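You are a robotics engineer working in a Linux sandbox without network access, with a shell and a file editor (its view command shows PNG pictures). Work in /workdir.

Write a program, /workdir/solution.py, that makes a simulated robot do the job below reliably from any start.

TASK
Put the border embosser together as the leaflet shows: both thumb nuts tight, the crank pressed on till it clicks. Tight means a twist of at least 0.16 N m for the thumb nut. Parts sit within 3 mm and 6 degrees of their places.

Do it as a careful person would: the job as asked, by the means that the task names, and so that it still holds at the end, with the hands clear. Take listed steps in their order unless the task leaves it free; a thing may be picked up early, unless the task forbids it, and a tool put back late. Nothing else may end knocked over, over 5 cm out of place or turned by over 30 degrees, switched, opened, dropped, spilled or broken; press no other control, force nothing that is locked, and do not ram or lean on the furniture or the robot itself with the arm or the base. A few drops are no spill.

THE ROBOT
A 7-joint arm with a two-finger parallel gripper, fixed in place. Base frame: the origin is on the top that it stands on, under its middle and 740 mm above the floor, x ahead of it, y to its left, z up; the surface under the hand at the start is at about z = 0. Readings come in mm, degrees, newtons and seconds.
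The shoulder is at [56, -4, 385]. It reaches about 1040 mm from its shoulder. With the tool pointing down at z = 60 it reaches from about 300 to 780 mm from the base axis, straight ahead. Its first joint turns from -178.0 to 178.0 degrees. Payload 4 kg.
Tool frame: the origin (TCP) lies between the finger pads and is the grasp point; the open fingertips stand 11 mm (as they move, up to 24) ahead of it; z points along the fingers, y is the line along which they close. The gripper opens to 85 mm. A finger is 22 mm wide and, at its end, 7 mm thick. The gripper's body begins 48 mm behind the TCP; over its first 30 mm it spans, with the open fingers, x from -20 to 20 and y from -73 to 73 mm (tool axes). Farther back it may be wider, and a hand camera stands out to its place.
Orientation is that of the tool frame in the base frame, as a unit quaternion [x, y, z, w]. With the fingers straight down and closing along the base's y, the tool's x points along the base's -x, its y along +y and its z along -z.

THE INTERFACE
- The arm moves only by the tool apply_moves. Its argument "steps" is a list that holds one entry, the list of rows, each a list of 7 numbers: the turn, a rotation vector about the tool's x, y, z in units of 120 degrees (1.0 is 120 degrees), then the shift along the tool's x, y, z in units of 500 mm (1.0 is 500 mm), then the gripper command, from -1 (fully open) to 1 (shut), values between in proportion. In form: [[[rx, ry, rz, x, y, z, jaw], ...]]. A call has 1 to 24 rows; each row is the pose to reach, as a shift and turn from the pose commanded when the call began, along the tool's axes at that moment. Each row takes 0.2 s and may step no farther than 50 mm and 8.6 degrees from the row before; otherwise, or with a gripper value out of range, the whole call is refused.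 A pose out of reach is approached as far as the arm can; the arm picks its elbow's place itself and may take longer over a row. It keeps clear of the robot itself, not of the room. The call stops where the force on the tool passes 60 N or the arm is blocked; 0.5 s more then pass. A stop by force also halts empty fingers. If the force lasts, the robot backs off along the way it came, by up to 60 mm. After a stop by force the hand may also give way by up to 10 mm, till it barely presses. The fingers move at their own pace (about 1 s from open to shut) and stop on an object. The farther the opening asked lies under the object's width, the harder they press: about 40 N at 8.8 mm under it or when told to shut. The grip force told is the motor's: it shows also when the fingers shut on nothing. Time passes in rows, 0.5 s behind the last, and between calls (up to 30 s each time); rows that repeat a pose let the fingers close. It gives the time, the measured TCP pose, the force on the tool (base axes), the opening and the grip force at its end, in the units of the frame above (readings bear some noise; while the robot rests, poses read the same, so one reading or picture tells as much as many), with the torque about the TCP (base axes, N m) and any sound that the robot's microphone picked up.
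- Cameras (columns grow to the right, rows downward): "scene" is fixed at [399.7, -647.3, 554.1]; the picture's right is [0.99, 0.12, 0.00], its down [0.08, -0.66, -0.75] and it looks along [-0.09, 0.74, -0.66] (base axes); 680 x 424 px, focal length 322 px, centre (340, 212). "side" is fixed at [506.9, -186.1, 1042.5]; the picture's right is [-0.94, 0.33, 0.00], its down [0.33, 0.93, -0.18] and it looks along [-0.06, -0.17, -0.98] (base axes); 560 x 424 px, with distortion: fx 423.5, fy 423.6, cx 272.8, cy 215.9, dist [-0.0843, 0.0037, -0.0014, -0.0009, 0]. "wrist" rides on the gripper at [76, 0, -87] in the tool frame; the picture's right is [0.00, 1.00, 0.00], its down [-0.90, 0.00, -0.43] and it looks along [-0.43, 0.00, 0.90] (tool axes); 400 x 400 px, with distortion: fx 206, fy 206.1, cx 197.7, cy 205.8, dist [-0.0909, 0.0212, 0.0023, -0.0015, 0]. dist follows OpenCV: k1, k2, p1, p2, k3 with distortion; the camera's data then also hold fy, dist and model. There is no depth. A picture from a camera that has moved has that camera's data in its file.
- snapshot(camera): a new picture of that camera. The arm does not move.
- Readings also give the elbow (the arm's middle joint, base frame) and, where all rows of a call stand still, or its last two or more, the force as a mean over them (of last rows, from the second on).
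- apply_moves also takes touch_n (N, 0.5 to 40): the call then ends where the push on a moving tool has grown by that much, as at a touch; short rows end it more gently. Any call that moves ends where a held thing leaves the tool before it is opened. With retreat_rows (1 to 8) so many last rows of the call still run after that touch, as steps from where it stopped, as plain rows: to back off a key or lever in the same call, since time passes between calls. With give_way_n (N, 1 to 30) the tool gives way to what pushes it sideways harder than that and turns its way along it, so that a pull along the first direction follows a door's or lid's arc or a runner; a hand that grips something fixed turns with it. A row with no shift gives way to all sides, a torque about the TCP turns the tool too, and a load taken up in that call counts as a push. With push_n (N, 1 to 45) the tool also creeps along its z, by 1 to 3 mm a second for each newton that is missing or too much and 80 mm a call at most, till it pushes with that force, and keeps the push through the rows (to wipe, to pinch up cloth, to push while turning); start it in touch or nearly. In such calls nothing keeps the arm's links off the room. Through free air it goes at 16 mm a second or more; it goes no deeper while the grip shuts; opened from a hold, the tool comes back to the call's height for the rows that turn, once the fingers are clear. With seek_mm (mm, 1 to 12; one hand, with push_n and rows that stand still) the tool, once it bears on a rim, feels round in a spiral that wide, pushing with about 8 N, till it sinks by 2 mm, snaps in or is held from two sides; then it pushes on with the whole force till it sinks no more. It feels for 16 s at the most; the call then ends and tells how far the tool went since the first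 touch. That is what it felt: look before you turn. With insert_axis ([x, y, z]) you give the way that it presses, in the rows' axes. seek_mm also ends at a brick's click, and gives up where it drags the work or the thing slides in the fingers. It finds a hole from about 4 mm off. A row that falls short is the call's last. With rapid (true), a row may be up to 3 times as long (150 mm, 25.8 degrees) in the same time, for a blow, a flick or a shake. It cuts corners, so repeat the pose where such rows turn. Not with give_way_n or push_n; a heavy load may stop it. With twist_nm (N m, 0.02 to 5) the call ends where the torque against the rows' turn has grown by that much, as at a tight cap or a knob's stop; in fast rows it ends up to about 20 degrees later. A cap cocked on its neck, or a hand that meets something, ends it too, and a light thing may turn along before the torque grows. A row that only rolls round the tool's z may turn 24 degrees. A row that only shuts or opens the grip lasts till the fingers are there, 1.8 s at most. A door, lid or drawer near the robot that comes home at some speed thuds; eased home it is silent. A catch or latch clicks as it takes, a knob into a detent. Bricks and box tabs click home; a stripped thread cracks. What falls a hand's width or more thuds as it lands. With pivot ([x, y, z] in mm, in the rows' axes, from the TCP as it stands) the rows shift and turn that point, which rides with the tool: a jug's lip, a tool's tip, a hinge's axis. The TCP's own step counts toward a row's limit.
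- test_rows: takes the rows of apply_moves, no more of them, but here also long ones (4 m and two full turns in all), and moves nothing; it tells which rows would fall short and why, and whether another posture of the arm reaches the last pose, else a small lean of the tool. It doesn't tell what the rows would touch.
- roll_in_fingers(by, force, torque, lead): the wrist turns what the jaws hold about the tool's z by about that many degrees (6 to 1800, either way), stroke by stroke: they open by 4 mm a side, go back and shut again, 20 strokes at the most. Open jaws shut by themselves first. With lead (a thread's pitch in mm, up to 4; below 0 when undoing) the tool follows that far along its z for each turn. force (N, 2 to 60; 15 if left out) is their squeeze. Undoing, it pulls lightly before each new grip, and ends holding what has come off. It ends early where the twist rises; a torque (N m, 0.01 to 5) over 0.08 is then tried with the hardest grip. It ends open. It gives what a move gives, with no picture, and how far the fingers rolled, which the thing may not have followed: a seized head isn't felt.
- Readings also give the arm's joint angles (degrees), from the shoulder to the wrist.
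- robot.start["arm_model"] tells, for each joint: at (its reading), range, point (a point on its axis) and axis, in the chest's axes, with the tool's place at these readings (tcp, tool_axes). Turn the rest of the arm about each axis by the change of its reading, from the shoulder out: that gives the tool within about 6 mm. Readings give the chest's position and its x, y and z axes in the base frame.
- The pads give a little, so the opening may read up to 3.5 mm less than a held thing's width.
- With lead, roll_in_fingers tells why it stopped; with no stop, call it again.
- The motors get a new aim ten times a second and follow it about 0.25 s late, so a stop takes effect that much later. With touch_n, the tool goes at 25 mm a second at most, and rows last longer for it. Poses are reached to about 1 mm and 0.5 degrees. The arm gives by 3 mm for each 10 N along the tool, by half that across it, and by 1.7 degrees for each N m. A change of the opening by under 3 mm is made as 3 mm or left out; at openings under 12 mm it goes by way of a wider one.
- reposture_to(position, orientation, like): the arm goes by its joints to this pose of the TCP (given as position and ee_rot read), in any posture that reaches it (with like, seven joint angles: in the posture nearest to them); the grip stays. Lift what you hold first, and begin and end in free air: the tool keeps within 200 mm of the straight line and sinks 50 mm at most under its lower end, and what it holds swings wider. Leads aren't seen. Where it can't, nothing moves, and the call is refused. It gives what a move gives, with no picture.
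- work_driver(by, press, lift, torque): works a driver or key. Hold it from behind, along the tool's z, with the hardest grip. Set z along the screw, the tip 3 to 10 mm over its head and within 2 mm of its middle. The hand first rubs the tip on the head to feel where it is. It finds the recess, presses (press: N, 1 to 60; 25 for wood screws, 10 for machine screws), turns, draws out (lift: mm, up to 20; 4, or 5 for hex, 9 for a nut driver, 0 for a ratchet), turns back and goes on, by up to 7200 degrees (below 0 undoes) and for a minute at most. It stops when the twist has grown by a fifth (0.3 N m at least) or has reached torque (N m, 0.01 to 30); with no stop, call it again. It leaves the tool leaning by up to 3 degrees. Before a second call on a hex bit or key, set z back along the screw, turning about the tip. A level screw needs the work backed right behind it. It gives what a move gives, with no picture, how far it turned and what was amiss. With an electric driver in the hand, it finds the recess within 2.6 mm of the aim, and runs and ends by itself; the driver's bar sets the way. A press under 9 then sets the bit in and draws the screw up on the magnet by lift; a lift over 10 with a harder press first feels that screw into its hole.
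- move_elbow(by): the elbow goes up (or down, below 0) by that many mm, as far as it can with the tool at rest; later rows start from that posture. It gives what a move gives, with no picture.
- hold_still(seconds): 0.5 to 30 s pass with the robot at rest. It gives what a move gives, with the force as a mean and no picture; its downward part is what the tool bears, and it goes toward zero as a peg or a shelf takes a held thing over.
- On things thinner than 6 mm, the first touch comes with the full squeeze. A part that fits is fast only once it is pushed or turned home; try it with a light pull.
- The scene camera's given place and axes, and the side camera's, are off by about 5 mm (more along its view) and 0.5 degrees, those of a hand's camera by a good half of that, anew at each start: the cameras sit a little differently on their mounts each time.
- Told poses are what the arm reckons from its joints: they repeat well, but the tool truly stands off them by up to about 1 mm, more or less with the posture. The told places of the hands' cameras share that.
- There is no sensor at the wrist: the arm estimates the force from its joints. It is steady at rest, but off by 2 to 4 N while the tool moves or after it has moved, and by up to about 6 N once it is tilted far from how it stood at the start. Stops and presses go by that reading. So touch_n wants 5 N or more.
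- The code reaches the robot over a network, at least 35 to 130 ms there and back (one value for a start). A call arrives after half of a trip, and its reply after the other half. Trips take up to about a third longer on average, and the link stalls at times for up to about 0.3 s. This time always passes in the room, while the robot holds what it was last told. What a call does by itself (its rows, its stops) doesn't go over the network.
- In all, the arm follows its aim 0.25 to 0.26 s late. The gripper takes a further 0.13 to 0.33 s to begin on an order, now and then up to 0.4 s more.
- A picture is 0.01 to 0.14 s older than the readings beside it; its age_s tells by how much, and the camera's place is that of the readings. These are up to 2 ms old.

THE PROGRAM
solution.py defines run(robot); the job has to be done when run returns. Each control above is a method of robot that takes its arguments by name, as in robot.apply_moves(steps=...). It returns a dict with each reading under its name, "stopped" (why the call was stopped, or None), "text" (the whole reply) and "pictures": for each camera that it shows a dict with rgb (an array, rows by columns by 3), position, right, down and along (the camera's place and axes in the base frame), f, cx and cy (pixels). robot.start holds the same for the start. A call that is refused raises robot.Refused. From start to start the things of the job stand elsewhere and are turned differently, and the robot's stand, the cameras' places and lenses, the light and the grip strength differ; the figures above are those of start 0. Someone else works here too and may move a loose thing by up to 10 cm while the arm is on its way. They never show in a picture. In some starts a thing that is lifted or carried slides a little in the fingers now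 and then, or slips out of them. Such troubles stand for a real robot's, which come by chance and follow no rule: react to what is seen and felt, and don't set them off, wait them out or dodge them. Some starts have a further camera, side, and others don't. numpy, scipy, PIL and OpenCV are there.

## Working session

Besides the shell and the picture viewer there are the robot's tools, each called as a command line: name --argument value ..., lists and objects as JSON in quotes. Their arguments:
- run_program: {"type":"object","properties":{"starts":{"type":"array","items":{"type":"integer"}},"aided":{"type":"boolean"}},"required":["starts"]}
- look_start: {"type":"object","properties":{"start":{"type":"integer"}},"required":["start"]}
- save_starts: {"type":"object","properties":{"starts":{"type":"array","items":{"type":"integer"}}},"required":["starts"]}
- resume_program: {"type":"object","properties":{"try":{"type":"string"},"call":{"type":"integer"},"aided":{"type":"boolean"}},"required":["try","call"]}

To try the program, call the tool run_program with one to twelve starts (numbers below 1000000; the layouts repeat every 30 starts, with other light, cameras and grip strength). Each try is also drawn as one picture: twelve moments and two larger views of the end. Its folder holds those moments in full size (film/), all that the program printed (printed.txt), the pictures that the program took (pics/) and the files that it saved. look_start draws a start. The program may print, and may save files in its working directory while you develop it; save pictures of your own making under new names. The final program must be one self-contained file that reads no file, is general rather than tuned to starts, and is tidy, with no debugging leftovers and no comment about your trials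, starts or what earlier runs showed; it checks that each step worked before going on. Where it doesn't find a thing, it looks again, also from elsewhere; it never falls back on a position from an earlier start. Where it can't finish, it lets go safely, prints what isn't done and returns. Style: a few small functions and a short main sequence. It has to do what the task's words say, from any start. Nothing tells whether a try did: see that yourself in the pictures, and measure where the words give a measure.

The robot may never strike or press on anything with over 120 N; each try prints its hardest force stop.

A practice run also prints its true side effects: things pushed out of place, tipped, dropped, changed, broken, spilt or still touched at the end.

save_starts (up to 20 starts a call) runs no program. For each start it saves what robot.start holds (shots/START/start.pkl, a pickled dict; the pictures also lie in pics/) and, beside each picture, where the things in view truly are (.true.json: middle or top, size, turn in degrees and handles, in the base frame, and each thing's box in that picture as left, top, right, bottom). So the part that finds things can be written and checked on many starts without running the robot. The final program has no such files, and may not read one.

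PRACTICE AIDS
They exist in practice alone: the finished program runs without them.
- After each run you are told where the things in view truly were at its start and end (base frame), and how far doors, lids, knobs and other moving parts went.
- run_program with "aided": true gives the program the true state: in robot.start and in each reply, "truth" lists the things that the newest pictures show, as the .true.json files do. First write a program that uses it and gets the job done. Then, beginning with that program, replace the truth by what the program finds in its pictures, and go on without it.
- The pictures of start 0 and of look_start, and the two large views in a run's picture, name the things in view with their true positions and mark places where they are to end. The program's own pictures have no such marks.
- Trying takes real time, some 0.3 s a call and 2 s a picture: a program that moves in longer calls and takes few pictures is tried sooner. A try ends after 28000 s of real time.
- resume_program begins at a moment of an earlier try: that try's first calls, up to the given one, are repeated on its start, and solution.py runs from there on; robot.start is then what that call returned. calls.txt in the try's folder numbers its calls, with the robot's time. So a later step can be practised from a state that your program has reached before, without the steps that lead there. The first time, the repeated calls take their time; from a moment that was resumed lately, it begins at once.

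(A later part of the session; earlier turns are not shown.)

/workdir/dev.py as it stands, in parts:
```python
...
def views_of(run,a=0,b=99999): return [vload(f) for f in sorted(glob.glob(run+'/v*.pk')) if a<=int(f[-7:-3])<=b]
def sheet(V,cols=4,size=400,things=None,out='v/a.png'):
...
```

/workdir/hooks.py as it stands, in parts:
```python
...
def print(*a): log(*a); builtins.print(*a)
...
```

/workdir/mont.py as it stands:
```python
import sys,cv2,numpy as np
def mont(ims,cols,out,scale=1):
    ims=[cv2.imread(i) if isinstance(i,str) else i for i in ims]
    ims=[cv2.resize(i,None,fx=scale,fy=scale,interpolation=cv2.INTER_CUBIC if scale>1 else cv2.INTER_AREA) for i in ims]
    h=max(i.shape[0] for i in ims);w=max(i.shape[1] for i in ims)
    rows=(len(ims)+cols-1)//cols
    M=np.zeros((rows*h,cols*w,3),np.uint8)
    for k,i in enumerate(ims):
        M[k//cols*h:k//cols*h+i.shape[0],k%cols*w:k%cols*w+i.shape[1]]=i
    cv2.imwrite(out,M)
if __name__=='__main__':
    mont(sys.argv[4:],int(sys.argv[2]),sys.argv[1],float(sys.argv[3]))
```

```bash
cd /workdir; for s in 73 76 77 79 83 74 72 62; do python3 lg.py runs/026_start$s | cut -c1-175 | awk '/^S13/{f=1} f{n++} n<=7'; done
```

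```text
===== runs/026_start73
  stock: PLATE [0.3 -101.6 14. ] t0 s1.00 BUSH [189.4 -136.6 10.1] t2 s0.58 BUSH [-5.9 -146.7 9.9] t1 s0.58 CRANK [239.6 -201.3 6.2] t92 s0.56 BUSH [316.9 -88. 10.1] t1 s0.53 
S2  #158 sits False [-0.3 -0. 2.6] s0.45 [err [0.4 0.7 -0.6] t0] base 0.62
  #190 sits False [0.5 0.2 2.6] s0.45 [err [-0.8 0.8 -0.6] t0] base 0.62
  #198 review RUBBER [-15.9 0. 44.6] t0 s0.46 [err [-0.2 0.8 1.6] t0]
  #223 sits False [-0.6 -0.2 2.5] s0.44 [err [1. 0.5 -0.6] t0] base 0.62
  #255 sits False [0.7 -0.3 2.6] s0.46 [err [-0.1 0.6 -0.6] t0] base 0.63
S5  plan stage [140. -100. -0.] t0 cost 1.3 w12 tip [4. 0. 17.5] lean 14/14 gaps 7/7
  #372 held change [-0.7 -0. -1.9] -0.1 [err [0.1 0.4 2.1] t0]
S7  #464 {'push_n': 12} it sank and bears again, or is held from two sides{'': [-0.1, -0.4, -54.6]}
S9  #524 {} the held thing left the tool{}
  #524 FAILED in travel: the arm was stopped on its way; pos [318.9 302.7 101.2] op 13.3
  #534 sits False [-0.5 0.1 -0.1] s-0.21 [err [-0.5 1. 53.8] t0] base 0.54
  #542 review BUSH [108.6 -91.4 8.3] t180 s-0.30 [err [80.3 -0.6 0.3] t0] REJECTED
  plan stage [175.7 -111.7 12.5] t90 cost 5.3 w22 tip [-2. 0. 11.5] lean 20/20 gaps 7/7
  plan stage [110. -100. -0.] t0 cost 6.6 w22 tip [-2. 0. 10.5] lean 41/49 gaps 7/7
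S10  stock: CRANK [243.1 -198. 6.2] t92 s0.56 MISSING [] 
roll 720     ; roll 720     ; roll 720     ; roll 120 stop  ; roll 1 stop  ; roll 1 stop  ; S12  #773 {'push_n': 12} it sank and bears again, or is held from two sides{'': [-0
roll 720     ; roll 720     ; roll 720     ; roll 105 stop  ; roll 1 stop  ; roll 0 stop  ; S13  plan stage [58.2 -167.1 11.2] t90 cost 7.4 w14 tip [41. -2. 32.5] lean 14/15 g
  #823 held change [-0.2 -0.2 -0.8] 0.3 [err [0. 1.4 2.8] t93]
  plan stage [118.4 -150.5 11.3] t90 cost 6.9 w14 tip [41. -2. 32.5] lean 7/7 gaps 7/7
  plan stage [128.2 -151.6 11.3] t90 cost 6.7 w14 tip [41. -2. 32.5] lean 7/7 gaps 7/7
  plan stage [128.2 -151.6 11.3] t90 cost 6.7 w14 tip [41. -2. 32.5] lean 7/7 gaps 7/7
  plan stage [128.2 -151.6 11.3] t90 cost 7.0 w14 tip [41. -2. 33.5] lean 7/7 gaps 7/7
  #920 held change [-0.3 0.3 -1.4] -0.0 [err [0.3 0.2 1.8] t90]
  plan stage [128.2 -151.6 11.3] t90 cost 7.0 w14 tip [41. -2. 33.5] lean 7/7 gaps 7/7
  plan stage [128.2 -151.6 11.3] t90 cost 7.0 w14 tip [41. -2. 33.5] lean 7/7 gaps 7/7
  plan stage [128.2 -151.6 11.3] t90 cost 7.0 w14 tip [41. -2. 33.5] lean 7/7 gaps 7/7
  #992 held change [-0.4 0.2 -1.6] -0.0 [err [0.2 0.2 1.9] t90]
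  plan stage [128.2 -151.6 11.3] t90 cost 6.7 w14 tip [41. -2. 32.5] lean 7/7 gaps 7/7
  plan stage [128.2 -151.6 11.3] t90 cost 7.0 w14 tip [41. -2. 33.5] lean 7/7 gaps 7/7
  plan stage [128.2 -151.6 11.3] t90 cost 7.0 w14 tip [41. -2. 33.5] lean 7/7 gaps 7/7
  plan stage [128.2 -151.6 11.3] t90 cost 6.7 w14 tip [41. -2. 32.5] lean 7/7 gaps 7/7
  #1088 held change [-0.4 0.3 -1.6] 0.0 [err [-0. 0.2 1.7] t89]
  #1091 FAILED in fill_seat: the hand crank is not in its place: it does not sit right; pos [241.8 392.7 122.5] op 27.5
 The embosser is not finished: the hand crank is not in its place: it does not sit right
 #1095 t1801 cpu181 end
===== runs/026_start76
  stock: PLATE [-0.1 -101.5 14. ] t0 s1.00 CRANK [-170.3 -68.6 10.2] t90 s0.55 BUSH [90.4 -209.8 2.4] t60 s0.43 MISSING [] 
S1  #119 {'push_n': 12} it sank and bears again, or is held from two sides{'': [-0.6, 0.5, -7.2]}
S5  #233 review GUIDE [254.9 39.1 28.1] t0 s0.57 [err [-0.1 0.3 2.1] t0]
  #246 held change [-0.3 0. 0. ] -0.2 [err [0.2 1. 1.9] t1]
S10  plan stage [110. -150. 0.] t0 cost 3.5 w22 tip [-2. 0. 8.5] lean 32/28 gaps 7/7
roll 720     ; roll 720     ; roll 720     ; roll 120 stop  ; roll 1 stop  ; roll 1 stop  ; roll 720     ; roll 720     ; roll 720     ; roll 104 stop  ; roll 1 stop  ; roll 1
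  plan stage [117.5 -161.9 11.3] t90 cost 6.7 w14 tip [41. -2. 32.5] lean 7/7 gaps 7/7
  plan stage [157.9 -166.4 11.3] t90 cost 6.7 w14 tip [41. -2. 32.5] lean 7/7 gaps 7/7
  plan stage [117.5 -161.9 11.3] t90 cost 6.7 w14 tip [41. -2. 32.5] lean 7/7 gaps 7/7
  plan stage [157.9 -166.4 11.3] t90 cost 6.7 w14 tip [41. -2. 32.5] lean 7/7 gaps 7/7
  plan stage [117.5 -161.9 11.3] t90 cost 6.7 w14 tip [41. -2. 32.5] lean 7/7 gaps 7/7
  plan stage [157.9 -166.4 11.3] t90 cost 6.7 w14 tip [41. -2. 32.5] lean 7/7 gaps 7/7
  plan stage [117.5 -161.9 11.3] t90 cost 6.7 w14 tip [41. -2. 32.5] lean 7/7 gaps 7/7
  plan stage [157.9 -166.4 11.3] t90 cost 6.7 w14 tip [41. -2. 32.5] lean 7/7 gaps 7/7
  plan stage [117.5 -161.9 11.3] t90 cost 6.7 w14 tip [41. -2. 32.5] lean 7/7 gaps 7/7
  plan stage [157.9 -166.4 11.3] t90 cost 6.7 w14 tip [41. -2. 32.5] lean 7/7 gaps 7/7
  plan stage [117.5 -161.9 11.3] t90 cost 6.7 w14 tip [41. -2. 32.5] lean 7/7 gaps 7/7
  #835 FAILED in fill_seat: the hand crank is not in its place: it does not sit right; pos [454.7 239.3 122.9] op 28.0
 The embosser is not finished: the hand crank is not in its place: it does not sit right
 #839 t1530 cpu142 end
===== runs/026_start77
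  #6 BASE True 1 s0.60 [0.6 -1.5] 0.9 [(array([-0.3, 2.1]), np.float64(0.1))]
  stock: PLATE [0.2 -101.7 14. ] t0 s1.00 CRANK [-171. -156.5 8.6] t90 s0.47 NUT [-284.1 -207. 3.2] t40 s0.40 BUSH [67.4 -210.1 2.4] t60 s0.46 MISSING [] 
S1  #128 {} the held thing left the tool{}
  #128 FAILED in travel: the arm was stopped on its way; pos [523.5 336.3 114.8] op 10.9
  #138 sits False [-1.6 -1.9 3.5] s-0.35 [err [-31.6 -0.2 -0.7] t0] base 0.61
  #156 {} the held thing left the tool{}
  #156 FAILED in travel: the arm was stopped on its way; pos [595.5 370.3 121.5] op 10.9
  #166 sits False [-1.8 -1.7 3.5] s-0.35 [err [-31.5 -0.2 -0.7] t0] base 0.61
  #174 review BUSH [-81.2 -35.3 8.7] t81 s-0.18 [err [-64. -13.9 -2.3] t90] REJECTED
  #182 review BUSH [-168.1 -90.5 86.5] t33 s-0.22 [err [22.8 41.4 75.5] t90] REJECTED
  plan stage [150. -140. -0.] t0 cost 4.3 w22 tip [-2. 0. 8.5] lean 25/35 gaps 7/7
S9  stock: CRANK [-170.5 -157.5 8.6] t90 s0.47 NUT [-283.5 -208.2 3.2] t40 s0.40 BUSH [-144.7 -49.8 11. ] t90 s0.38 MISSING [] 
S10  plan stage [162.3 -144.7 12.5] t90 cost 5.9 w22 tip [2. 0. 11.5] lean 20/20 gaps 7/7
  plan stage [230. -160. -0.] t0 cost 6.5 w22 tip [2. 0. 10.5] lean 41/49 gaps 7/7
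roll 720     ; roll 720     ; roll 720     ; roll 118 stop  ; roll 0 stop  ; roll 1 stop  ; S12  #688 review NUT [-284.1 -208.2 -1. ] t0 s0.41 [err [-0.6 -0. -4. ] t37]
  #688 FAILED in plan_move: there is no way to take the thumb nut; pos [652.3 500.9 116.6] op 85.1
  #696 sits False [1.6 2.4 0.1] s-0.37 [err [-123.7 0.2 8.7] t0] base 0.44
  #704 review NUT [-284.4 -207.6 -1. ] t0 s0.41 [err [-0.6 0.2 -4. ] t37]
  plan stage [170. -150. -0.] t0 cost 9.6 w28 tip [-10. 0. 10.5] lean 35/35 gaps 2.5/7
  #717 held change [0.2 0.3 -0.7] -0.0 [err [0.6 -0.1 -2.6] t37]
  #747 {'push_n': 12} it sank and bears again, or is held from two sides{'': [-2.8, -1.3, -5.3]}
roll 720     ; roll 720     ; roll 720     ; roll 104 stop  ; roll 1 stop  ; roll 2 stop  ; S13  plan stage [59.6 -105.2 11.3] t90 cost 6.7 w14 tip [41. -2. 32.5] lean 7/7 gap
  plan stage [118. -142.5 11.3] t90 cost 7.0 w14 tip [41. -2. 33.5] lean 7/7 gaps 7/7
  plan stage [157.6 -157.1 11.3] t90 cost 6.7 w14 tip [41. -2. 32.5] lean 7/7 gaps 7/7
  #845 held change [-0.3 0.3 -1.1] -0.0 [err [-0.3 0. 1.6] t90]
  plan stage [88.8 -118.6 11.3] t90 cost 6.7 w14 tip [41. -2. 32.5] lean 7/7 gaps 7/7
  plan stage [127.9 -143.5 11.3] t90 cost 6.7 w14 tip [41. -2. 32.5] lean 7/7 gaps 7/7
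  plan stage [118. -142.5 11.3] t90 cost 7.0 w14 tip [41. -2. 33.5] lean 7/7 gaps 7/7
  plan stage [157.6 -157.1 11.3] t90 cost 6.7 w14 tip [41. -2. 32.5] lean 7/7 gaps 7/7
  plan stage [88.8 -118.6 11.3] t90 cost 6.7 w14 tip [41. -2. 32.5] lean 7/7 gaps 7/7
  plan stage [127.9 -143.5 11.3] t90 cost 6.7 w14 tip [41. -2. 32.5] lean 7/7 gaps 7/7
  plan stage [118. -142.5 11.3] t90 cost 7.0 w14 tip [41. -2. 33.5] lean 7/7 gaps 7/7
  plan stage [157.6 -157.1 11.3] t90 cost 6.7 w14 tip [41. -2. 32.5] lean 7/7 gaps 7/7
  plan stage [88.8 -118.6 11.3] t90 cost 7.0 w14 tip [41. -2. 33.5] lean 7/7 gaps 7/7
  #1064 FAILED in fill_seat: the hand crank is not in its place: it does not sit right; pos [281.2 411.5 122.3] op 27.5
 The embosser is not finished: the hand crank is not in its place: it does not sit right
 #1068 t1795 cpu175 end
===== runs/026_start79
  stock: PLATE [-1.1 -101.5 14. ] t0 s1.00 CRANK [-227.1 -201.1 8.5] t90 s0.45 NUT [278.2 -205.9 4.1] t43 s0.47 MISSING [] 
S1  #125 FAILED in pick: the fingers did not close on the bush; pos [228.2 -236.9 41.7] op 13.2
  #135 sits False [-2.1 -1.6 3.6] s-0.31 [err [21.7 20.8 -0.6] t0] base 0.58
  #167 sits False [0.9 -0. 2.6] s0.51 [err [-0.3 -0.3 -0.6] t0] base 0.57
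  #192 {'push_n': 12} {'': [-0.2, -1.0, 0.0]}
  #192 lower False [0.7 -0.8 17.8]
  #200 {'push_n': 12} {'': [0.0, -5.3, 0.3]}
  #200 lower False [-0.2 -6. 10.1]
  #204 held change [0.3 0.1 0.9] -0.1 [err [-0.2 -0.3 -8.6] t0]
  #208 {'push_n': 12} {'': [-7.8, 5.8, 0.5]}
  #208 lower False [-7.5 5.7 9. ]
  #209 FAILED in put: the bush did not go in; pos [438. -26.3 57. ] op 21.6
  #222 sits False [1. -0.2 2.5] s0.52 [err [-0.3 -0.3 -0.6] t0] base 0.57
  #230 review BUSH [-269.8 13.8 11.5] t59 s-0.22 [err [-36.3 -38.4 3.5] t0] REJECTED
  stock: CRANK [-225.3 -201.3 8.5] t90 s0.45 NUT [280. -205.5 4.1] t43 s0.47 BUSH [16.1 0.1 18. ] t2 s0.53 MISSING [] 
  #311 {'push_n': 12} {'': [0.1, -0.5, 0.0]}
  #311 lower False [0.3 -0.9 17.9]
  #319 {'push_n': 12} {'': [0.7, 0.3, -0.1]}
  #319 lower False [0.7 0.2 9.2]
  #323 held change [0. 0.1 0.2] 0.0 [err [-0.5 -0.2 -8.3] t1]
  #327 {'push_n': 12} {'': [-6.4, 6.4, 0.6]}
  #327 lower False [-6.5 6.2 9.4]
  #328 FAILED in put: the bush did not go in; pos [435.8 -29.1 56.4] op 21.6
  #341 sits False [0.9 -0. 2.7] s0.47 [err [-0.3 -0.4 -0.6] t0] base 0.55
  #349 review SLEEVE [-250. -41.5 24.8] t1 s0.53 [err [0.4 -0.5 1.8] t0]
  #366 {'push_n': 12} {'': [0.7, -1.4, -0.1]}
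  #366 lower False [1.6 -1.4 18. ]
  #374 {'push_n': 12} {'': [-2.5, 9.3, 0.8]}
  #374 lower False [-2.8 9.5 10.5]
  #378 held change [0.4 -0. 1.3] -0.1 [err [-0.4 -0.8 -9.1] t0]
  #382 {'push_n': 12} {'': [5.7, 1.9, -0.2]}
  #382 lower False [6.4 1.5 8.5]
  #383 FAILED in put: the bush did not go in; pos [437.5 -28. 56.4] op 21.6
roll 720     ; roll 720     ; roll 720     ; roll 115 stop  ; roll 1 stop  ; roll 2 stop  ; S12  plan stage [110. -120. -0.] t0 cost 3.9 w28 tip [-2. 0. 6.5] lean 15/28 gaps 7
  #762 held change [-0. 0.2 -0.4] -0.0 [err [0.3 -0.7 1.6] t6]
roll 720     ; roll 720     ; roll 720     ; roll 137 stop  ; roll 0 stop  ; roll 0 stop  ; S13  plan stage [-182.5 -200.9 11.2] t90 cost 7.8 w14 tip [41. -2. 33.5] lean 10/10
  #837 held change [0. -0. -0.7] 0.1 [err [-0.1 -0.7 1.7] t90]
  plan stage [-259.6 -177.2 11.3] t90 cost 7.2 w14 tip [41. -2. 33.5] lean 7/7 gaps 7/7
  #862 held change [-0.4 0.4 -1.6] -0.0 [err [-0.8 -0.2 1.7] t90]
  plan stage [-280.3 -175. 11.3] t90 cost 6.7 w14 tip [41. -2. 32.5] lean 7/7 gaps 7/7
  plan stage [-300.9 -172.7 11.3] t90 cost 6.7 w14 tip [41. -2. 32.5] lean 7/7 gaps 7/7
  plan stage [-259.6 -177.2 11.3] t90 cost 6.7 w14 tip [41. -2. 32.5] lean 7/7 gaps 7/7
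  plan stage [-280.3 -175. 11.3] t90 cost 6.7 w14 tip [41. -2. 32.5] lean 7/7 gaps 7/7
  plan stage [-300.9 -172.7 11.3] t90 cost 6.7 w14 tip [41. -2. 32.5] lean 7/7 gaps 7/7
  plan stage [-259.6 -177.2 11.3] t90 cost 6.7 w14 tip [41. -2. 32.5] lean 7/7 gaps 7/7
  plan stage [-280.3 -175. 11.3] t90 cost 6.7 w14 tip [41. -2. 32.5] lean 7/7 gaps 7/7
  plan stage [-300.9 -172.7 11.3] t90 cost 6.7 w14 tip [41. -2. 32.5] lean 7/7 gaps 7/7
  plan stage [-259.6 -177.2 11.3] t90 cost 6.7 w14 tip [41. -2. 32.5] lean 7/7 gaps 7/7
  plan stage [-280.3 -175. 11.3] t90 cost 6.7 w14 tip [41. -2. 32.5] lean 7/7 gaps 7/7
  #1105 FAILED in fill_seat: the hand crank is not in its place: it does not sit right; pos [380.1 -312.2 124.7] op 27.6
 The embosser is not finished: the hand crank is not in its place: it does not sit right
 #1109 t1948 cpu183 end
===== runs/026_start83
  #6 BASE True 1 s0.60 [0. -1.3] 1.1 [(array([-4. , 1.9]), np.float64(-0.1))]
  stock: PLATE [-0.4 -101.8 14. ] t0 s1.00 CRANK [177.3 -181.3 8.5] t90 s0.50 NUT [312.2 7.7 7.4] t1 s0.45 BUSH [-86.4 -207.9 2.4] t60 s0.40 MISSING [] 
S10  plan stage [-90. -160. 0.] t0 cost 4.8 w22 tip [-2. 0. 9.5] lean 18/42 gaps 7/7
roll 720     ; roll 720     ; roll 720     ; roll 120 stop  ; roll 1 stop  ; roll 0 stop  ; roll 720     ; roll 720     ; roll 720     ; roll 105 stop  ; roll 2 stop  ; roll 1
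  plan stage [117.5 -161.9 11.3] t90 cost 6.7 w14 tip [41. -2. 32.5] lean 7/7 gaps 7/7
  plan stage [157.9 -166.4 11.3] t90 cost 6.7 w14 tip [41. -2. 32.5] lean 7/7 gaps 7/7
  plan stage [117.5 -161.9 11.3] t90 cost 6.7 w14 tip [41. -2. 32.5] lean 7/7 gaps 7/7
  plan stage [157.9 -166.4 11.3] t90 cost 6.7 w14 tip [41. -2. 32.5] lean 7/7 gaps 7/7
  plan stage [117.5 -161.9 11.3] t90 cost 6.7 w14 tip [41. -2. 32.5] lean 7/7 gaps 7/7
  plan stage [157.9 -166.4 11.3] t90 cost 6.7 w14 tip [41. -2. 32.5] lean 7/7 gaps 7/7
  plan stage [117.5 -161.9 11.3] t90 cost 6.7 w14 tip [41. -2. 32.5] lean 7/7 gaps 7/7
  plan stage [157.9 -166.4 11.3] t90 cost 6.7 w14 tip [41. -2. 32.5] lean 7/7 gaps 7/7
  plan stage [117.5 -161.9 11.3] t90 cost 6.7 w14 tip [41. -2. 32.5] lean 7/7 gaps 7/7
  plan stage [157.9 -166.4 11.3] t90 cost 6.7 w14 tip [41. -2. 32.5] lean 7/7 gaps 7/7
  plan stage [117.5 -161.9 11.3] t90 cost 6.7 w14 tip [41. -2. 32.5] lean 7/7 gaps 7/7
  #840 FAILED in fill_seat: the hand crank is not in its place: it does not sit right; pos [454.7 239.5 123.1] op 27.7
 The embosser is not finished: the hand crank is not in its place: it does not sit right
 #844 t1511 cpu144 end
===== runs/026_start74
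  stock: PLATE [-0.2 -102. 14. ] t0 s1.00 CRANK [-38. -165.5 8.5] t90 s0.50 MISSING [] 
S4  #226 sits False [0.3 0.5 2.8] s0.41 [err [0.1 0.3 0. ] t0] base 0.54
  #246 FAILED in put: the strip guide did not get to its place; pos [475.5 -195.5 119.9] op 20.0
  #259 sits False [1.1 0. 3. ] s0.36 [err [0.2 0.2 0. ] t0] base 0.51
  #267 review GUIDE [1.4 27.9 34.8] t3 s0.36 [err [1.7 -0.9 0.8] t0]
  #284 {'push_n': 12} it sank and bears again, or is held from two sides{'': [-1.0, -1.8, -7.5]}
  #284 lower True [-0.9 -2.5 1.4]
S5  #313 FAILED in put: the strip guide did not get to its place; pos [474.8 -263.2 88.2] op 20.0
  #326 sits False [-0.5 -2.1 -0.2] s-0.20 [err [-0. -57.8 0. ] t0] base 0.57
roll 720     ; roll 720     ; roll 720     ; roll 120 stop  ; roll 1 stop  ; roll 1 stop  ; roll 720     ; roll 720     ; roll 720     ; roll 118 stop  ; roll 2 stop  ; roll 4
S13  plan stage [-204.9 -199.2 11.4] t90 cost 6.6 w14 tip [41. -2. 32.5] lean 7/7 gaps 7/7
  plan stage [-137.7 -154.6 11.4] t90 cost 6.7 w14 tip [41. -2. 32.5] lean 7/7 gaps 7/7
  plan stage [-204.9 -199.2 11.4] t90 cost 6.7 w14 tip [41. -2. 32.5] lean 7/7 gaps 7/7
  plan stage [-137.7 -154.6 11.4] t90 cost 6.7 w14 tip [41. -2. 32.5] lean 7/7 gaps 7/7
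  plan stage [-204.9 -199.2 11.4] t90 cost 6.7 w14 tip [41. -2. 32.5] lean 7/7 gaps 7/7
  plan stage [-137.7 -154.6 11.4] t90 cost 6.7 w14 tip [41. -2. 32.5] lean 7/7 gaps 7/7
  plan stage [-204.9 -199.2 11.4] t90 cost 6.7 w14 tip [41. -2. 32.5] lean 7/7 gaps 7/7
===== runs/026_start72
  #6 BASE True 1 s0.60 [-1.5 -0.3] 1.1 [(array([4.3, -0.7]), np.float64(-0.1))]
  #70 review BRASS [-116.4 153.5 12.2] t76 s0.30 [err [-0.3 -0.2 -1.8] t73]
  stock: PLATE [-0.1 -101.7 14. ] t0 s1.00 CRANK [-221.4 -134.8 8.6] t90 s0.54 BRASS [-116.4 153.5 12.2] t76 s0.30 MISSING ['brass roller'] 
S3  plan stage [170.7 -142.7 16.2] t90 cost 6.2 w30 tip [6. 0. 27.5] lean 5/20 gaps 7/7
  #187 held change [-0.2 0.4 -0.2] 0.0 [err [-0.3 0.3 -1.6] t87]
  plan stage [-170. 30. 0.5] t0 cost 6.4 w30 tip [-4. 0. 31.5] lean 48/42 gaps 7/7
roll 720     ; roll 720     ; roll 720     ; roll 117 stop  ; roll 1 stop  ; roll 2 stop  ; S12  #552 {'push_n': 12} it sank and bears again, or is held from two sides{'': [-1
roll 720     ; roll 720     ; roll 720     ; roll 130 stop  ; roll 1 stop  ; roll 1 stop  ; S13  plan stage [165.6 -94. 11.3] t90 cost 7.4 w14 tip [41. -2. 33.5] lean 7/7 gaps
  plan stage [127.9 -143.5 11.3] t90 cost 6.9 w14 tip [41. -2. 32.5] lean 7/7 gaps 7/7
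  plan stage [167.5 -158.1 11.3] t90 cost 6.7 w14 tip [41. -2. 32.5] lean 7/7 gaps 7/7
  plan stage [88.8 -118.6 11.3] t90 cost 6.7 w14 tip [41. -2. 32.5] lean 7/7 gaps 7/7
  plan stage [127.9 -143.5 11.3] t90 cost 6.7 w14 tip [41. -2. 32.5] lean 7/7 gaps 7/7
  plan stage [167.5 -158.1 11.3] t90 cost 7.0 w14 tip [41. -2. 33.5] lean 7/7 gaps 7/7
  plan stage [88.8 -118.6 11.3] t90 cost 6.7 w14 tip [41. -2. 32.5] lean 7/7 gaps 7/7
  plan stage [127.9 -143.5 11.3] t90 cost 7.0 w14 tip [41. -2. 33.5] lean 7/7 gaps 7/7
  plan stage [167.5 -158.1 11.3] t90 cost 7.0 w14 tip [41. -2. 33.5] lean 7/7 gaps 7/7
  plan stage [88.8 -118.6 11.3] t90 cost 6.7 w14 tip [41. -2. 32.5] lean 7/7 gaps 7/7
  plan stage [127.9 -143.5 11.3] t90 cost 6.7 w14 tip [41. -2. 32.5] lean 7/7 gaps 7/7
  plan stage [167.5 -158.1 11.3] t90 cost 6.7 w14 tip [41. -2. 32.5] lean 7/7 gaps 7/7
  #870 FAILED in fill_seat: the hand crank is not in its place: it does not sit right; pos [202.9 440.8 122.3] op 27.6
 The embosser is not finished: the hand crank is not in its place: it does not sit right
 #874 t1618 cpu141 end
===== runs/026_start62
  #6 BASE True 1 s0.63 [-1.9 -0.1] -0.0 [(array([2.5, 1.9]), np.float64(0.0))]
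  stock: PLATE [-0. -101.8 14. ] t0 s1.00 CRANK [-117.1 -207.4 6.1] t93 s0.53 BUSH [118.1 -154.2 9.4] t3 s0.43 MISSING [] 
S5  plan stage [190. -160. -0.] t0 cost 1.3 w12 tip [4. 0. 17.5] lean 14/14 gaps 7/7
S7  #335 {'push_n': 12} it sank and bears again, or is held from two sides{'': [0.9, -0.8, -0.3]}
roll 720     ; roll 720     ; roll 720     ; roll 120 stop  ; roll 1 stop  ; roll 1 stop  ; roll 720     ; roll 720     ; roll 720     ; roll 105 stop  ; roll 1 stop  ; roll 1
  #565 held change [0.2 0.1 -0.7] 0.0 [err [-1. 0.9 1.8] t90]
  plan stage [118.4 -150.6 11.3] t90 cost 6.9 w14 tip [41. -2. 32.5] lean 7/7 gaps 7/7
  plan stage [118.4 -150.6 11.3] t90 cost 6.7 w14 tip [41. -2. 32.5] lean 7/7 gaps 7/7
  plan stage [118.4 -150.6 11.3] t90 cost 6.7 w14 tip [41. -2. 32.5] lean 7/7 gaps 7/7
  plan stage [118.4 -150.6 11.3] t90 cost 6.7 w14 tip [41. -2. 32.5] lean 7/7 gaps 7/7
  plan stage [118.4 -150.6 11.3] t90 cost 6.7 w14 tip [41. -2. 32.5] lean 7/7 gaps 7/7
  plan stage [118.4 -150.6 11.3] t90 cost 6.7 w14 tip [41. -2. 32.5] lean 7/7 gaps 7/7
  plan stage [118.4 -150.6 11.3] t90 cost 6.7 w14 tip [41. -2. 32.5] lean 7/7 gaps 7/7
  plan stage [118.4 -150.6 11.3] t90 cost 6.7 w14 tip [41. -2. 32.5] lean 7/7 gaps 7/7
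  plan stage [118.4 -150.6 11.3] t90 cost 6.7 w14 tip [41. -2. 32.5] lean 7/7 gaps 7/7
  plan stage [118.4 -150.6 11.3] t90 cost 6.7 w14 tip [41. -2. 32.5] lean 7/7 gaps 7/7
  plan stage [118.4 -150.6 11.3] t90 cost 6.7 w14 tip [41. -2. 32.5] lean 7/7 gaps 7/7
  #833 FAILED in fill_seat: the hand crank is not in its place: it does not sit right; pos [252.4 390.9 123.4] op 27.5
 The embosser is not finished: the hand crank is not in its place: it does not sit right
 #837 t1527 cpu138 end
```

```bash
cd /workdir && for s in 70 80 71 68; do python3 lg.py runs/026_start$s | cut -c1-200 | uniq | head -24; done; tail -22 runs/026_start74/log.txt | cut -c1-170; grep -n -B4 "did not get" runs/026_start74/log.txt | cut -c1-220
```

```text
===== runs/026_start70
  stock: PLATE [0.3 -101.4 14. ] t0 s1.00 BUSH [-151.3 -43.6 10.2] t3 s0.54 BUSH [-44.8 -235.2 2.3] t179 s0.51 CRANK [-133.7 -203.3 8.7] t75 s0.51 NUT [-318.5 -9.9 8.3] t2 s0.45 MISSING [] 
S5  plan stage [160. -160. 0.] t0 cost 1.3 w12 tip [4. 0. 17.5] lean 14/14 gaps 7/7
S8  #361 {} the held thing left the tool{}
  #361 FAILED in travel: the arm was stopped on its way; pos [425.9 332.5 60.9] op 21.2
  #371 sits False [-0.2 -0.3 0.1] s-0.19 [err [1.4 -101.7 52.5] t0] base 0.53
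  #379 review PLATE [-0.1 -102.3 14. ] t0 s0.63 [err [1.7 0.5 0. ] t0]
  #392 held change [0. 0.1 -1. ] 0.2 [err [1.2 -0.1 1.7] t0]
S9  #422 {} the held thing left the tool{}
  #422 FAILED in travel: the arm was stopped on its way; pos [441.9 231.2 148.5] op 13.0
  #432 sits False [1.5 0.9 3.5] s-0.20 [err [0.8 0.7 53.8] t0] base 0.49
  #440 review BUSH [-7.9 -15.4 27. ] t90 s0.11 [err [-6.6 16.1 10. ] t0] REJECTED
  plan stage [110. -120. 18.2] t180 cost 12.7 w22 tip [0. 0. 14.5] lean 5/5 gaps 7/7
  #454 FAILED in pick: the fingers met something above the bush; pos [472.9 468.9 43.9] op 36.7
  #464 sits False [1.2 0.5 3.5] s-0.23 [err [0.8 0.6 53.8] t0] base 0.48
  stock: CRANK [-133.4 -203.5 8.7] t75 s0.51 NUT [-318.3 -10.1 8.3] t2 s0.45 BUSH [-43.9 -236.8 0.4] t180 s0.47 BUSH [-52.4 -218.5 3. ] t90 s0.41 MISSING [] 
  #520 FAILED in plan_move: there is no way to take the bush; pos [485.6 498.2 121.5] op 85.3
  #528 sits False [-0.1 -0.5 0. ] s-0.22 [err [1. 0.5 53.8] t0] base 0.52
  #536 FAILED in plan_move: there is no way to take the bush; pos [458.8 493.3 120.8] op 85.3
  #544 sits False [-0.5 0.2 0. ] s-0.21 [err [0.9 0.6 53.8] t0] base 0.48
  #552 FAILED in plan_move: there is no way to take the bush; pos [458. 493.9 120.6] op 85.3
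  #560 sits False [-0.4 -0.1 -0. ] s-0.22 [err [0.7 0.6 53.8] t0] base 0.50
  #568 FAILED in plan_move: there is no way to take the bush; pos [458.7 493.5 120.9] op 85.3
  #576 sits False [-0.4 0.2 -0.1] s-0.22 [err [0.7 0.5 53.8] t0] base 0.49
===== runs/026_start80
  stock: PLATE [-0. -101.8 14. ] t0 s1.00 CRANK [265.5 -120.2 8.6] t90 s0.50 BUSH [19.4 -144.1 10.2] t9 s0.47 MISSING [] 
S1  #126 review BUSH [19.2 -143.1 8.4] t0 s0.43 [err [0.2 -1.5 -0.6] t9]
  #136 {} the held thing left the tool{}
  #136 FAILED in travel: the arm was stopped on its way; pos [410.2 352. 73. ] op 10.8
  #146 sits False [-2.5 -0.9 3.5] s-0.33 [err [-29.9 0.1 -0.7] t0] base 0.60
S4  plan stage [140. -110. 0.] t0 cost 1.3 w12 tip [4. 0. 17.5] lean 14/14 gaps 7/7
S8  #404 FAILED in plan_move: there is no way to take the bridge plate; pos [434.9 380.3 132.4] op 85.3
  #412 sits False [-0.2 0. -0.5] s-0.18 [err [0.4 -101.4 52.5] t0] base 0.52
  #420 FAILED in plan_move: there is no way to take the bridge plate; pos [410.8 378.7 132.7] op 85.3
  #428 sits False [0.5 -0.9 0.1] s-0.10 [err [0.5 -101.5 52.5] t0] base 0.49
  #436 FAILED in plan_move: there is no way to take the bridge plate; pos [409.1 378.7 133.2] op 85.3
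  #444 sits False [0.9 -0.6 0.4] s-0.08 [err [0.4 -101.4 52.5] t0] base 0.49
  #452 FAILED in plan_move: there is no way to take the bridge plate; pos [409.6 378.8 132.8] op 85.3
  #460 sits False [0.7 -0.9 0.4] s-0.09 [err [0.4 -101.5 52.5] t0] base 0.49
  #468 FAILED in plan_move: there is no way to take the bridge plate; pos [409.8 379.2 132.8] op 85.3
  #476 sits False [0.7 -0.9 -0.2] s-0.08 [err [0.4 -101.5 52.5] t0] base 0.49
  #484 FAILED in plan_move: there is no way to take the bridge plate; pos [409.3 378.5 132.8] op 85.3
  #492 sits False [0.7 -0.6 0.2] s-0.08 [err [0.4 -101.4 52.5] t0] base 0.49
  #500 FAILED in plan_move: there is no way to take the bridge plate; pos [409.9 378.9 131.8] op 85.3
  #508 sits False [0.6 -0.9 0.3] s-0.09 [err [0.6 -101.4 52.5] t0] base 0.49
  #516 FAILED in plan_move: there is no way to take the bridge plate; pos [409.6 378.4 132.6] op 85.3
  #524 sits False [0.8 -0.8 0.3] s-0.09 [err [0.4 -101.5 52.5] t0] base 0.49
  #532 FAILED in plan_move: there is no way to take the bridge plate; pos [409.7 378.9 133.3] op 85.3
===== runs/026_start71
  #43 test: would fall short: row 17, 18, 19, 20, 21, 22, 23, 24 (row 17: joint 6 at its end (1 is at the shoulder); short by 39.0 mm and 0.0 degrees; no clear posture reaches the last pose from here)
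  #46 test: would fall short: row 18, 19, 20, 21, 22, 23, 24 (row 18: the arm would meet the robot's body; short by 36.0 mm and 0.0 degrees; no clear posture reaches the last pose from here)
  #46 FAILED in travel: a place is out of reach; pos [425.4 329.3 339.5] op 85.2
 The embosser is not finished: a place is out of reach
 #50 t62 cpu4 end
===== runs/026_start68
  stock: PLATE [0.3 -101.7 14. ] t0 s1.00 BUSH [266.6 -189.1 9.2] t1 s0.58 CRANK [-231. -140.5 9.8] t89 s0.57 BUSH [-228.9 -235.9 0.4] t180 s0.38 MISSING [] 
S2  #144 {} the held thing left the tool{}
  #144 FAILED in travel: the arm was stopped on its way; pos [409. 207. 124.5] op 20.9
  #154 sits False [0.9 -0.8 3.4] s-0.32 [err [42.6 152.1 35.4] t90] base 0.63
  #162 review RUBBER [-2.2 7.1 34. ] t0 s-0.29 [err [29.5 145. 27. ] t90] REJECTED
  stock: PLATE [0.5 -102.3 14. ] t0 s1.00 BUSH [-228.9 -236.1 0.4] t180 s0.38 CRANK [-230.8 -140.6 8.5] t90 s0.52 RUBBER [27. 151.2 6.8] t90 s0.48 MISSING [] 
  plan stage [-170. 30. 0.5] t0 cost 9.6 w30 tip [-4. 0. 27.5] lean 34/56 gaps 2.5/7
S5  plan stage [120. -160. 0.] t0 cost 1.3 w12 tip [4. 0. 17.5] lean 14/14 gaps 7/7
  #345 held change [-0.3 0.1 -1.1] 0.1 [err [0.8 0.3 1.6] t0]
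S7  #437 {'push_n': 12} it sank and bears again, or is held from two sides{'': [-0.1, -1.2, -55.3]}
S10  plan stage [100. -160. 18.2] t180 cost 13.5 w22 tip [4. 0. 12.5] lean 12/12 gaps 7/7
  plan stage [108.4 -163.8 15.2] t100 cost 14.4 w22 tip [6. 0. 6.5] lean 54/26 gaps 7/7
  plan stage [110. -100. 0.] t0 cost 6.5 w22 tip [2. 0. 10.5] lean 41/49 gaps 7/7
  #577 {} the held thing left the tool{'heard': 'thud'}
  #581 FAILED in put: the bush did not get to its place; pos [324.6 343. 42. ] op 14.1
  #591 sits False [0.3 -0.1 -0. ] s-0.24 [err [-30.8 0.4 -0.2] t0] base 0.52
  #599 review BUSH [107.2 -113.2 10.4] t60 s-0.30 [err [28.4 -37.3 2.4] t180] REJECTED
  stock: CRANK [-230.7 -140.3 8.5] t90 s0.52 BUSH [135.2 -151.5 8.4] t180 s0.42 MISSING [] 
  plan stage [118.4 -163.6 15.2] t100 cost 14.4 w22 tip [6. 0. 6.5] lean 54/26 gaps 7/7
  #658 {} {'heard': 'thud'}
 The embosser is not finished: it found no way there; nothing moved
 #663 t936 cpu132 end
  #833 picked off [ 0.4  0.  -0.1] op 14.7 29.5
  #839 held change [-0.3  0.4 -1.4] -0.0  [err [ 0.2 -0.6  1. ] t90]
  #840 lower True [-0.3  0.3 -0.5]
  #850 review CRANK [-199.6 -187.     8.5] t90 s0.50 [err [ 0.7 -0.2 -0.5] t85] 
  plan stage [-217.9 -107.5   11.3] t90 cost 7.2 w14 tip [41.  -2.  32.5] lean 7/7 gaps 7/7
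  #857 picked off [-0.   0.   0.2] op 14.7 29.5
  #864 held change [-0.2  0.1 -0.3] 0.1  [err [ 0.1 -0.1 -0. ] t85]
  #865 lower True [ 0.1 -0.1 -0.6]
  #875 review CRANK [-223.4 -140.6    8.5] t90 s0.50 [err [-0.1  0.7 -0.5] t90] 
  plan stage [-176.6 -114.7   11.3] t90 cost 7.0 w14 tip [41.  -2.  32.5] lean 7/7 gaps 7/7
  #882 picked off [ 0.1  0.  -0.1] op 14.7 29.3
  #888 held change [-0.2  0.4 -1.1] -0.1  [err [-0.3  0.9  1.2] t90]
  #889 lower True [ 0.2 -0.1 -0.1]
  #899 review CRANK [-164.2 -146.1    8.5] t90 s0.51 [err [-0.  -0.  -0.5] t90] 
  plan stage [-121.9  -58.9   11.3] t90 cost 7.0 w14 tip [41.  -2.  32.5] lean 7/7 gaps 7/7
  #906 picked off [0.2 0.  0.2] op 14.7 28.7
  #912 held change [-0.3  0.2 -1.2] -0.1  [err [-0.1  0.9  1. ] t90]
  #913 lower True [-0.1  0.2  1.8]
  #915 FAILED in fill_seat: the hand crank is not in its place: the arm was stopped on its way; pos [ 365.  -342.3  124.9] op 28.5
The embosser is not finished: the hand crank is not in its place: the arm was stopped on its way
  #919 reposture_to {}  {} F [-3.2, 0.4, -1.5]
#919 t1610 cpu142 end
40-  #226 sits False [0.3 0.5 2.8] s0.41  [err [0.1 0.3 0. ] t0] base 0.54
41-  #234 review GUIDE [254.7  40.6  26. ] t0 s0.44 [err [-0.1  0.2  0. ] t0] 
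42-  plan seat cost 1.6 w20 tip [ 0.   4.  27.5] lean 0/0 gaps 7/7
43-  #242 picked off [0.9 0.  0.4] op 20.0 25.2
44:  #246 FAILED in put: the strip guide did not get to its place; pos [ 475.5 -195.5  119.9] op 20.0
--
53-#294 t394 cpu62 == fill_seat 5
54-  #302 review GUIDE [254.5  41.6  26. ] t0 s0.44 [err [-0.1 -0.1  0. ] t0] 
55-  plan seat cost 3.0 w20 tip [-0.  -4.  27.5] lean 0/0 gaps 7/7
56-  #309 picked off [ 0.3  0.  -0.2] op 20.0 24.8
57:  #313 FAILED in put: the strip guide did not get to its place; pos [ 474.8 -263.2   88.2] op 20.0
```

```bash
cd /workdir && grep -n -E "^(24[3-7]|31[0-4]) " runs/026_start74/calls.txt | cut -c1-250; sed -n 1,3p runs/026_start74/calls.txt | cut -c1-200; grep -n -B3 -A3 "arm was stopped" runs/026_start74/log.txt | cut -c1-200 | head -12;  tail -22 runs/026_start68/log.txt | cut -c1-200; grep -B8 -A2 "#577" runs/026_start68/log.txt | cut -c1-200
```

```text
243:243 323.2 s apply_moves
244:244 323.3 s test_rows
245:245 326.0 s apply_moves
246:246 328.7 s apply_moves
247:247 328.8 s test_rows
310:310 413.9 s apply_moves
311:311 414.0 s test_rows
312:312 416.8 s apply_moves
313:313 420.5 s apply_moves
314:314 420.5 s test_rows
1 2.9 s apply_moves
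2 10.9 s reposture_to
3 11.9 s hold_still
171-  plan stage [-137.7 -154.6   11.4] t90 cost 6.7 w14 tip [41.  -2.  32.5] lean 7/7 gaps 7/7
172-  #805 picked off [ 0.   0.  -0.1] op 14.7 27.8
173-  #808 apply_moves {} stopped in row 5: the held thing left the tool; the commanded pose is now the measured one {} F [-0.9, -1.6, -1.2]
174:  #808 FAILED in travel: the arm was stopped on its way; pos [ 366.6 -338.3   64.3] op 4.8
175-  #818 sits False [-0.1  0.1 -0.2] s-0.17  [err [167.6 148.8  97.1] t90] base 0.44
176-  #826 review CRANK [-130.4 -151.7    8.5] t90 s0.52 [err [-0.4  0.6 -0.5] t90] 
177-  plan stage [-217.9 -209.3   11.4] t90 cost 7.2 w14 tip [41.  -2.  32.5] lean 7/7 gaps 7/7
--
193-  #906 picked off [0.2 0.  0.2] op 14.7 28.7
194-  #912 held change [-0.3  0.2 -1.2] -0.1  [err [-0.1  0.9  1. ] t90]
195-  #913 lower True [-0.1  0.2  1.8]
196:  #915 FAILED in fill_seat: the hand crank is not in its place: the arm was stopped on its way; pos [ 365.  -342.3  124.9] op 28.5
  plan stage [ 108.4 -163.8   15.2] t100 cost 14.4 w22 tip [6.  0.  6.5] lean 54/26 gaps 7/7
  #550 picked off [ 0.2  0.  -0.1] op 22.0 32.2
  #557 held change [-0.2  0.1  0.1] 0.1  [err [0.1 0.5 0.6] t100]
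  #558 lower True [ 0.6 -0.1 -0.9]
  #568 review BUSH [ 104.4 -157.9   11. ] t90 s0.43 [err [ 0.4  0.4 -0. ] t90] 
  plan stage [ 110. -100.    0.] t0 cost 6.5 w22 tip [ 2.   0.  10.5] lean 41/49 gaps 7/7
  #575 picked off [-0.1  0.  -0.4] op 22.0 32.0
  #577 apply_moves {} stopped in row 5: the held thing left the tool; the commanded pose is now the measured one {'heard': 'thud'} F [-0.3, -0.8, -1.2]
  #578 reposture_to {}  {} F [-0.7, 0.3, -1.3]
  #581 FAILED in put: the bush did not get to its place; pos [324.6 343.   42. ] op 14.1
  #591 sits False [ 0.3 -0.1 -0. ] s-0.24  [err [-30.8   0.4  -0.2] t0] base 0.52
  #599 review BUSH [ 107.2 -113.2   10.4] t60 s-0.30 [err [ 28.4 -37.3   2.4] t180] REJECTED
#599 t842 cpu115 == stock 
  stock: NUT [315.8 -76.3   7. ] t0 s0.50; NUT [-312.   -24.1    8.3] t0 s0.46; CRANK [-230.7 -140.3    8.5] t90 s0.52; BUSH [ 135.2 -151.5    8.4] t180 s0.42; MISSING [] leaflet [  0.1 179.9  -8.2]
  #647 review BUSH [ 136.  -151.3    8.4] t180 s0.50 [err [-0.2  0.5  0.4] t180] 
  plan stage [ 118.4 -163.6   15.2] t100 cost 14.4 w22 tip [6.  0.  6.5] lean 54/26 gaps 7/7
  #654 picked off [0.1 0.  0.5] op 22.0 26.6
  #657 REFUSED reposture_to it found no way there; nothing moved
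  #658 apply_moves {}  {'heard': 'thud'} F [0.5, 0.8, -1.3]
The embosser is not finished: it found no way there; nothing moved
  #663 reposture_to {}  {} F [-0.9, 0.3, -0.9]
#663 t936 cpu132 end
  #543 review BUSH [ 100.  -160.5    8.4] t180 s0.49 [err [-0.3  0.   0.4] t180] 
  plan stage [ 108.4 -163.8   15.2] t100 cost 14.4 w22 tip [6.  0.  6.5] lean 54/26 gaps 7/7
  #550 picked off [ 0.2  0.  -0.1] op 22.0 32.2
  #557 held change [-0.2  0.1  0.1] 0.1  [err [0.1 0.5 0.6] t100]
  #558 lower True [ 0.6 -0.1 -0.9]
  #568 review BUSH [ 104.4 -157.9   11. ] t90 s0.43 [err [ 0.4  0.4 -0. ] t90] 
  plan stage [ 110. -100.    0.] t0 cost 6.5 w22 tip [ 2.   0.  10.5] lean 41/49 gaps 7/7
  #575 picked off [-0.1  0.  -0.4] op 22.0 32.0
  #577 apply_moves {} stopped in row 5: the held thing left the tool; the commanded pose is now the measured one {'heard': 'thud'} F [-0.3, -0.8, -1.2]
  #578 reposture_to {}  {} F [-0.7, 0.3, -1.3]
  #581 FAILED in put: the bush did not get to its place; pos [324.6 343.   42. ] op 14.1
```

View /workdir/runs/026_start68/film.png

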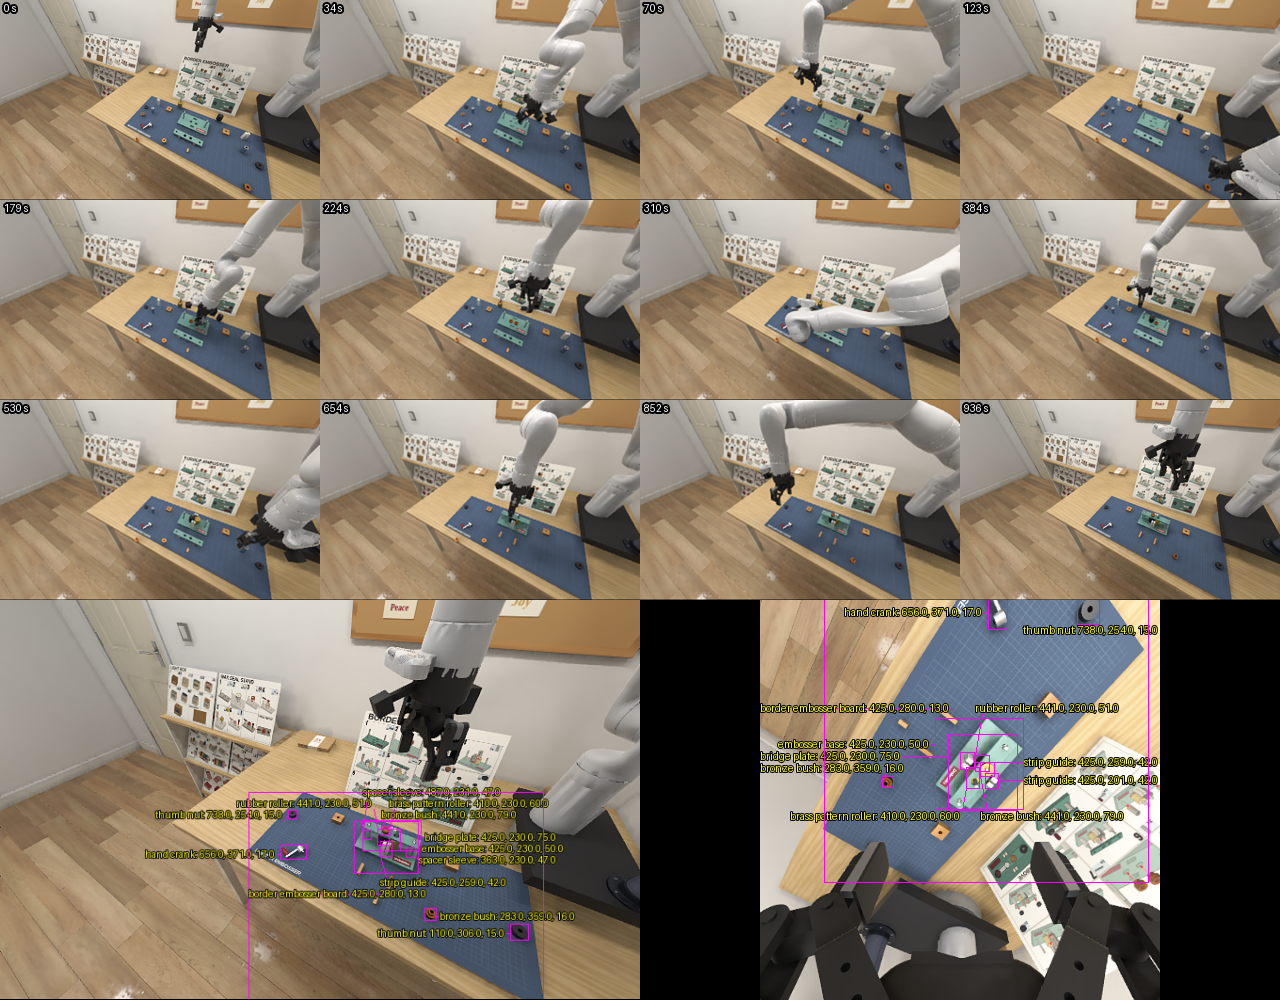

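```bash
cd /workdir
sed -n '/#440 /,/#536 /p' runs/026_start70/log.txt | cut -c1-200; cat > d29.py <<'E'
from dev import *
V=views_of(sys.argv[1],int(sys.argv[2]),int(sys.argv[3]))[:12]
for v in V: print(v.n,[(t['centre'],t['tilt']) for t in v.d['truth'] if sys.argv[4] in t['name']])
sheet(V,4,380)
E
OMP_NUM_THREADS=1 python3 d29.py runs/026_start70 441 473 bush
```

```text
  #440 review BUSH [ -7.9 -15.4  27. ] t90 s0.11 [err [-6.6 16.1 10. ] t0] REJECTED
  #448 review BUSH [ -44.  -236.2    0.4] t180 s0.50 [err [ 1.1 -0.2  0.4] t180] 
  plan stage [ 110.  -120.    18.2] t180 cost 12.7 w22 tip [ 0.   0.  14.5] lean 5/5 gaps 7/7
  #454 FAILED in pick: the fingers met something above the bush; pos [472.9 468.9  43.9] op 36.7
  #464 sits False [1.2 0.5 3.5] s-0.23  [err [ 0.8  0.6 53.8] t0] base 0.48
  #472 review BUSH [ -43.9 -236.9    0.4] t180 s0.47 [err [ 1.  -0.5  0.4] t180] 
#472 t602 cpu104 == stock 
  stock: CRANK [-133.4 -203.5    8.7] t75 s0.51; NUT [-318.3  -10.1    8.3] t2 s0.45; NUT [  87.3 -195.7    7. ] t0 s0.53; BUSH [ -43.9 -236.8    0.4] t180 s0.47; BUSH [ -52.4 -218.5    3. ] t90 s0.41
  #520 review BUSH [ -43.8 -237.2    0.4] t180 s0.42 [err [ 1.  -0.2  0.4] t180] 
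  #520 review BUSH [ -50.9 -218.     3. ] t90 s0.39 [err [ 1.1  0.6 -0. ] t90] 
  #520 FAILED in plan_move: there is no way to take the bush; pos [485.6 498.2 121.5] op 85.3
  #528 sits False [-0.1 -0.5  0. ] s-0.22  [err [ 1.   0.5 53.8] t0] base 0.52
  #536 review BUSH [ -43.7 -237.5    0.4] t180 s0.46 [err [ 1.  -0.1  0.4] t180] 
444 [([410.0, 230.0, 25.0], 0), ([477.0, 447.0, 11.0], 90), ([441.0, 230.0, 25.0], 0), ([470.0, 467.0, 8.0], 180)]
448 [([410.0, 230.0, 25.0], 0), ([477.0, 447.0, 11.0], 90), ([441.0, 230.0, 25.0], 0), ([470.0, 467.0, 8.0], 180)]
452 [([410.0, 230.0, 25.0], 0), ([477.0, 447.0, 11.0], 90), ([441.0, 230.0, 25.0], 0), ([470.0, 467.0, 8.0], 180)]
460 [([410.0, 230.0, 25.0], 0), ([477.0, 448.0, 11.0], 90), ([441.0, 230.0, 25.0], 0), ([470.0, 468.0, 8.0], 180)]
464 [([410.0, 230.0, 25.0], 0), ([477.0, 448.0, 11.0], 90), ([441.0, 230.0, 25.0], 0), ([470.0, 468.0, 8.0], 180)]
468 [([410.0, 230.0, 25.0], 0), ([477.0, 448.0, 11.0], 90), ([441.0, 230.0, 25.0], 0), ([470.0, 468.0, 8.0], 180)]
472 [([410.0, 230.0, 25.0], 0), ([477.0, 448.0, 11.0], 90), ([441.0, 230.0, 25.0], 0), ([470.0, 468.0, 8.0], 180)]
```

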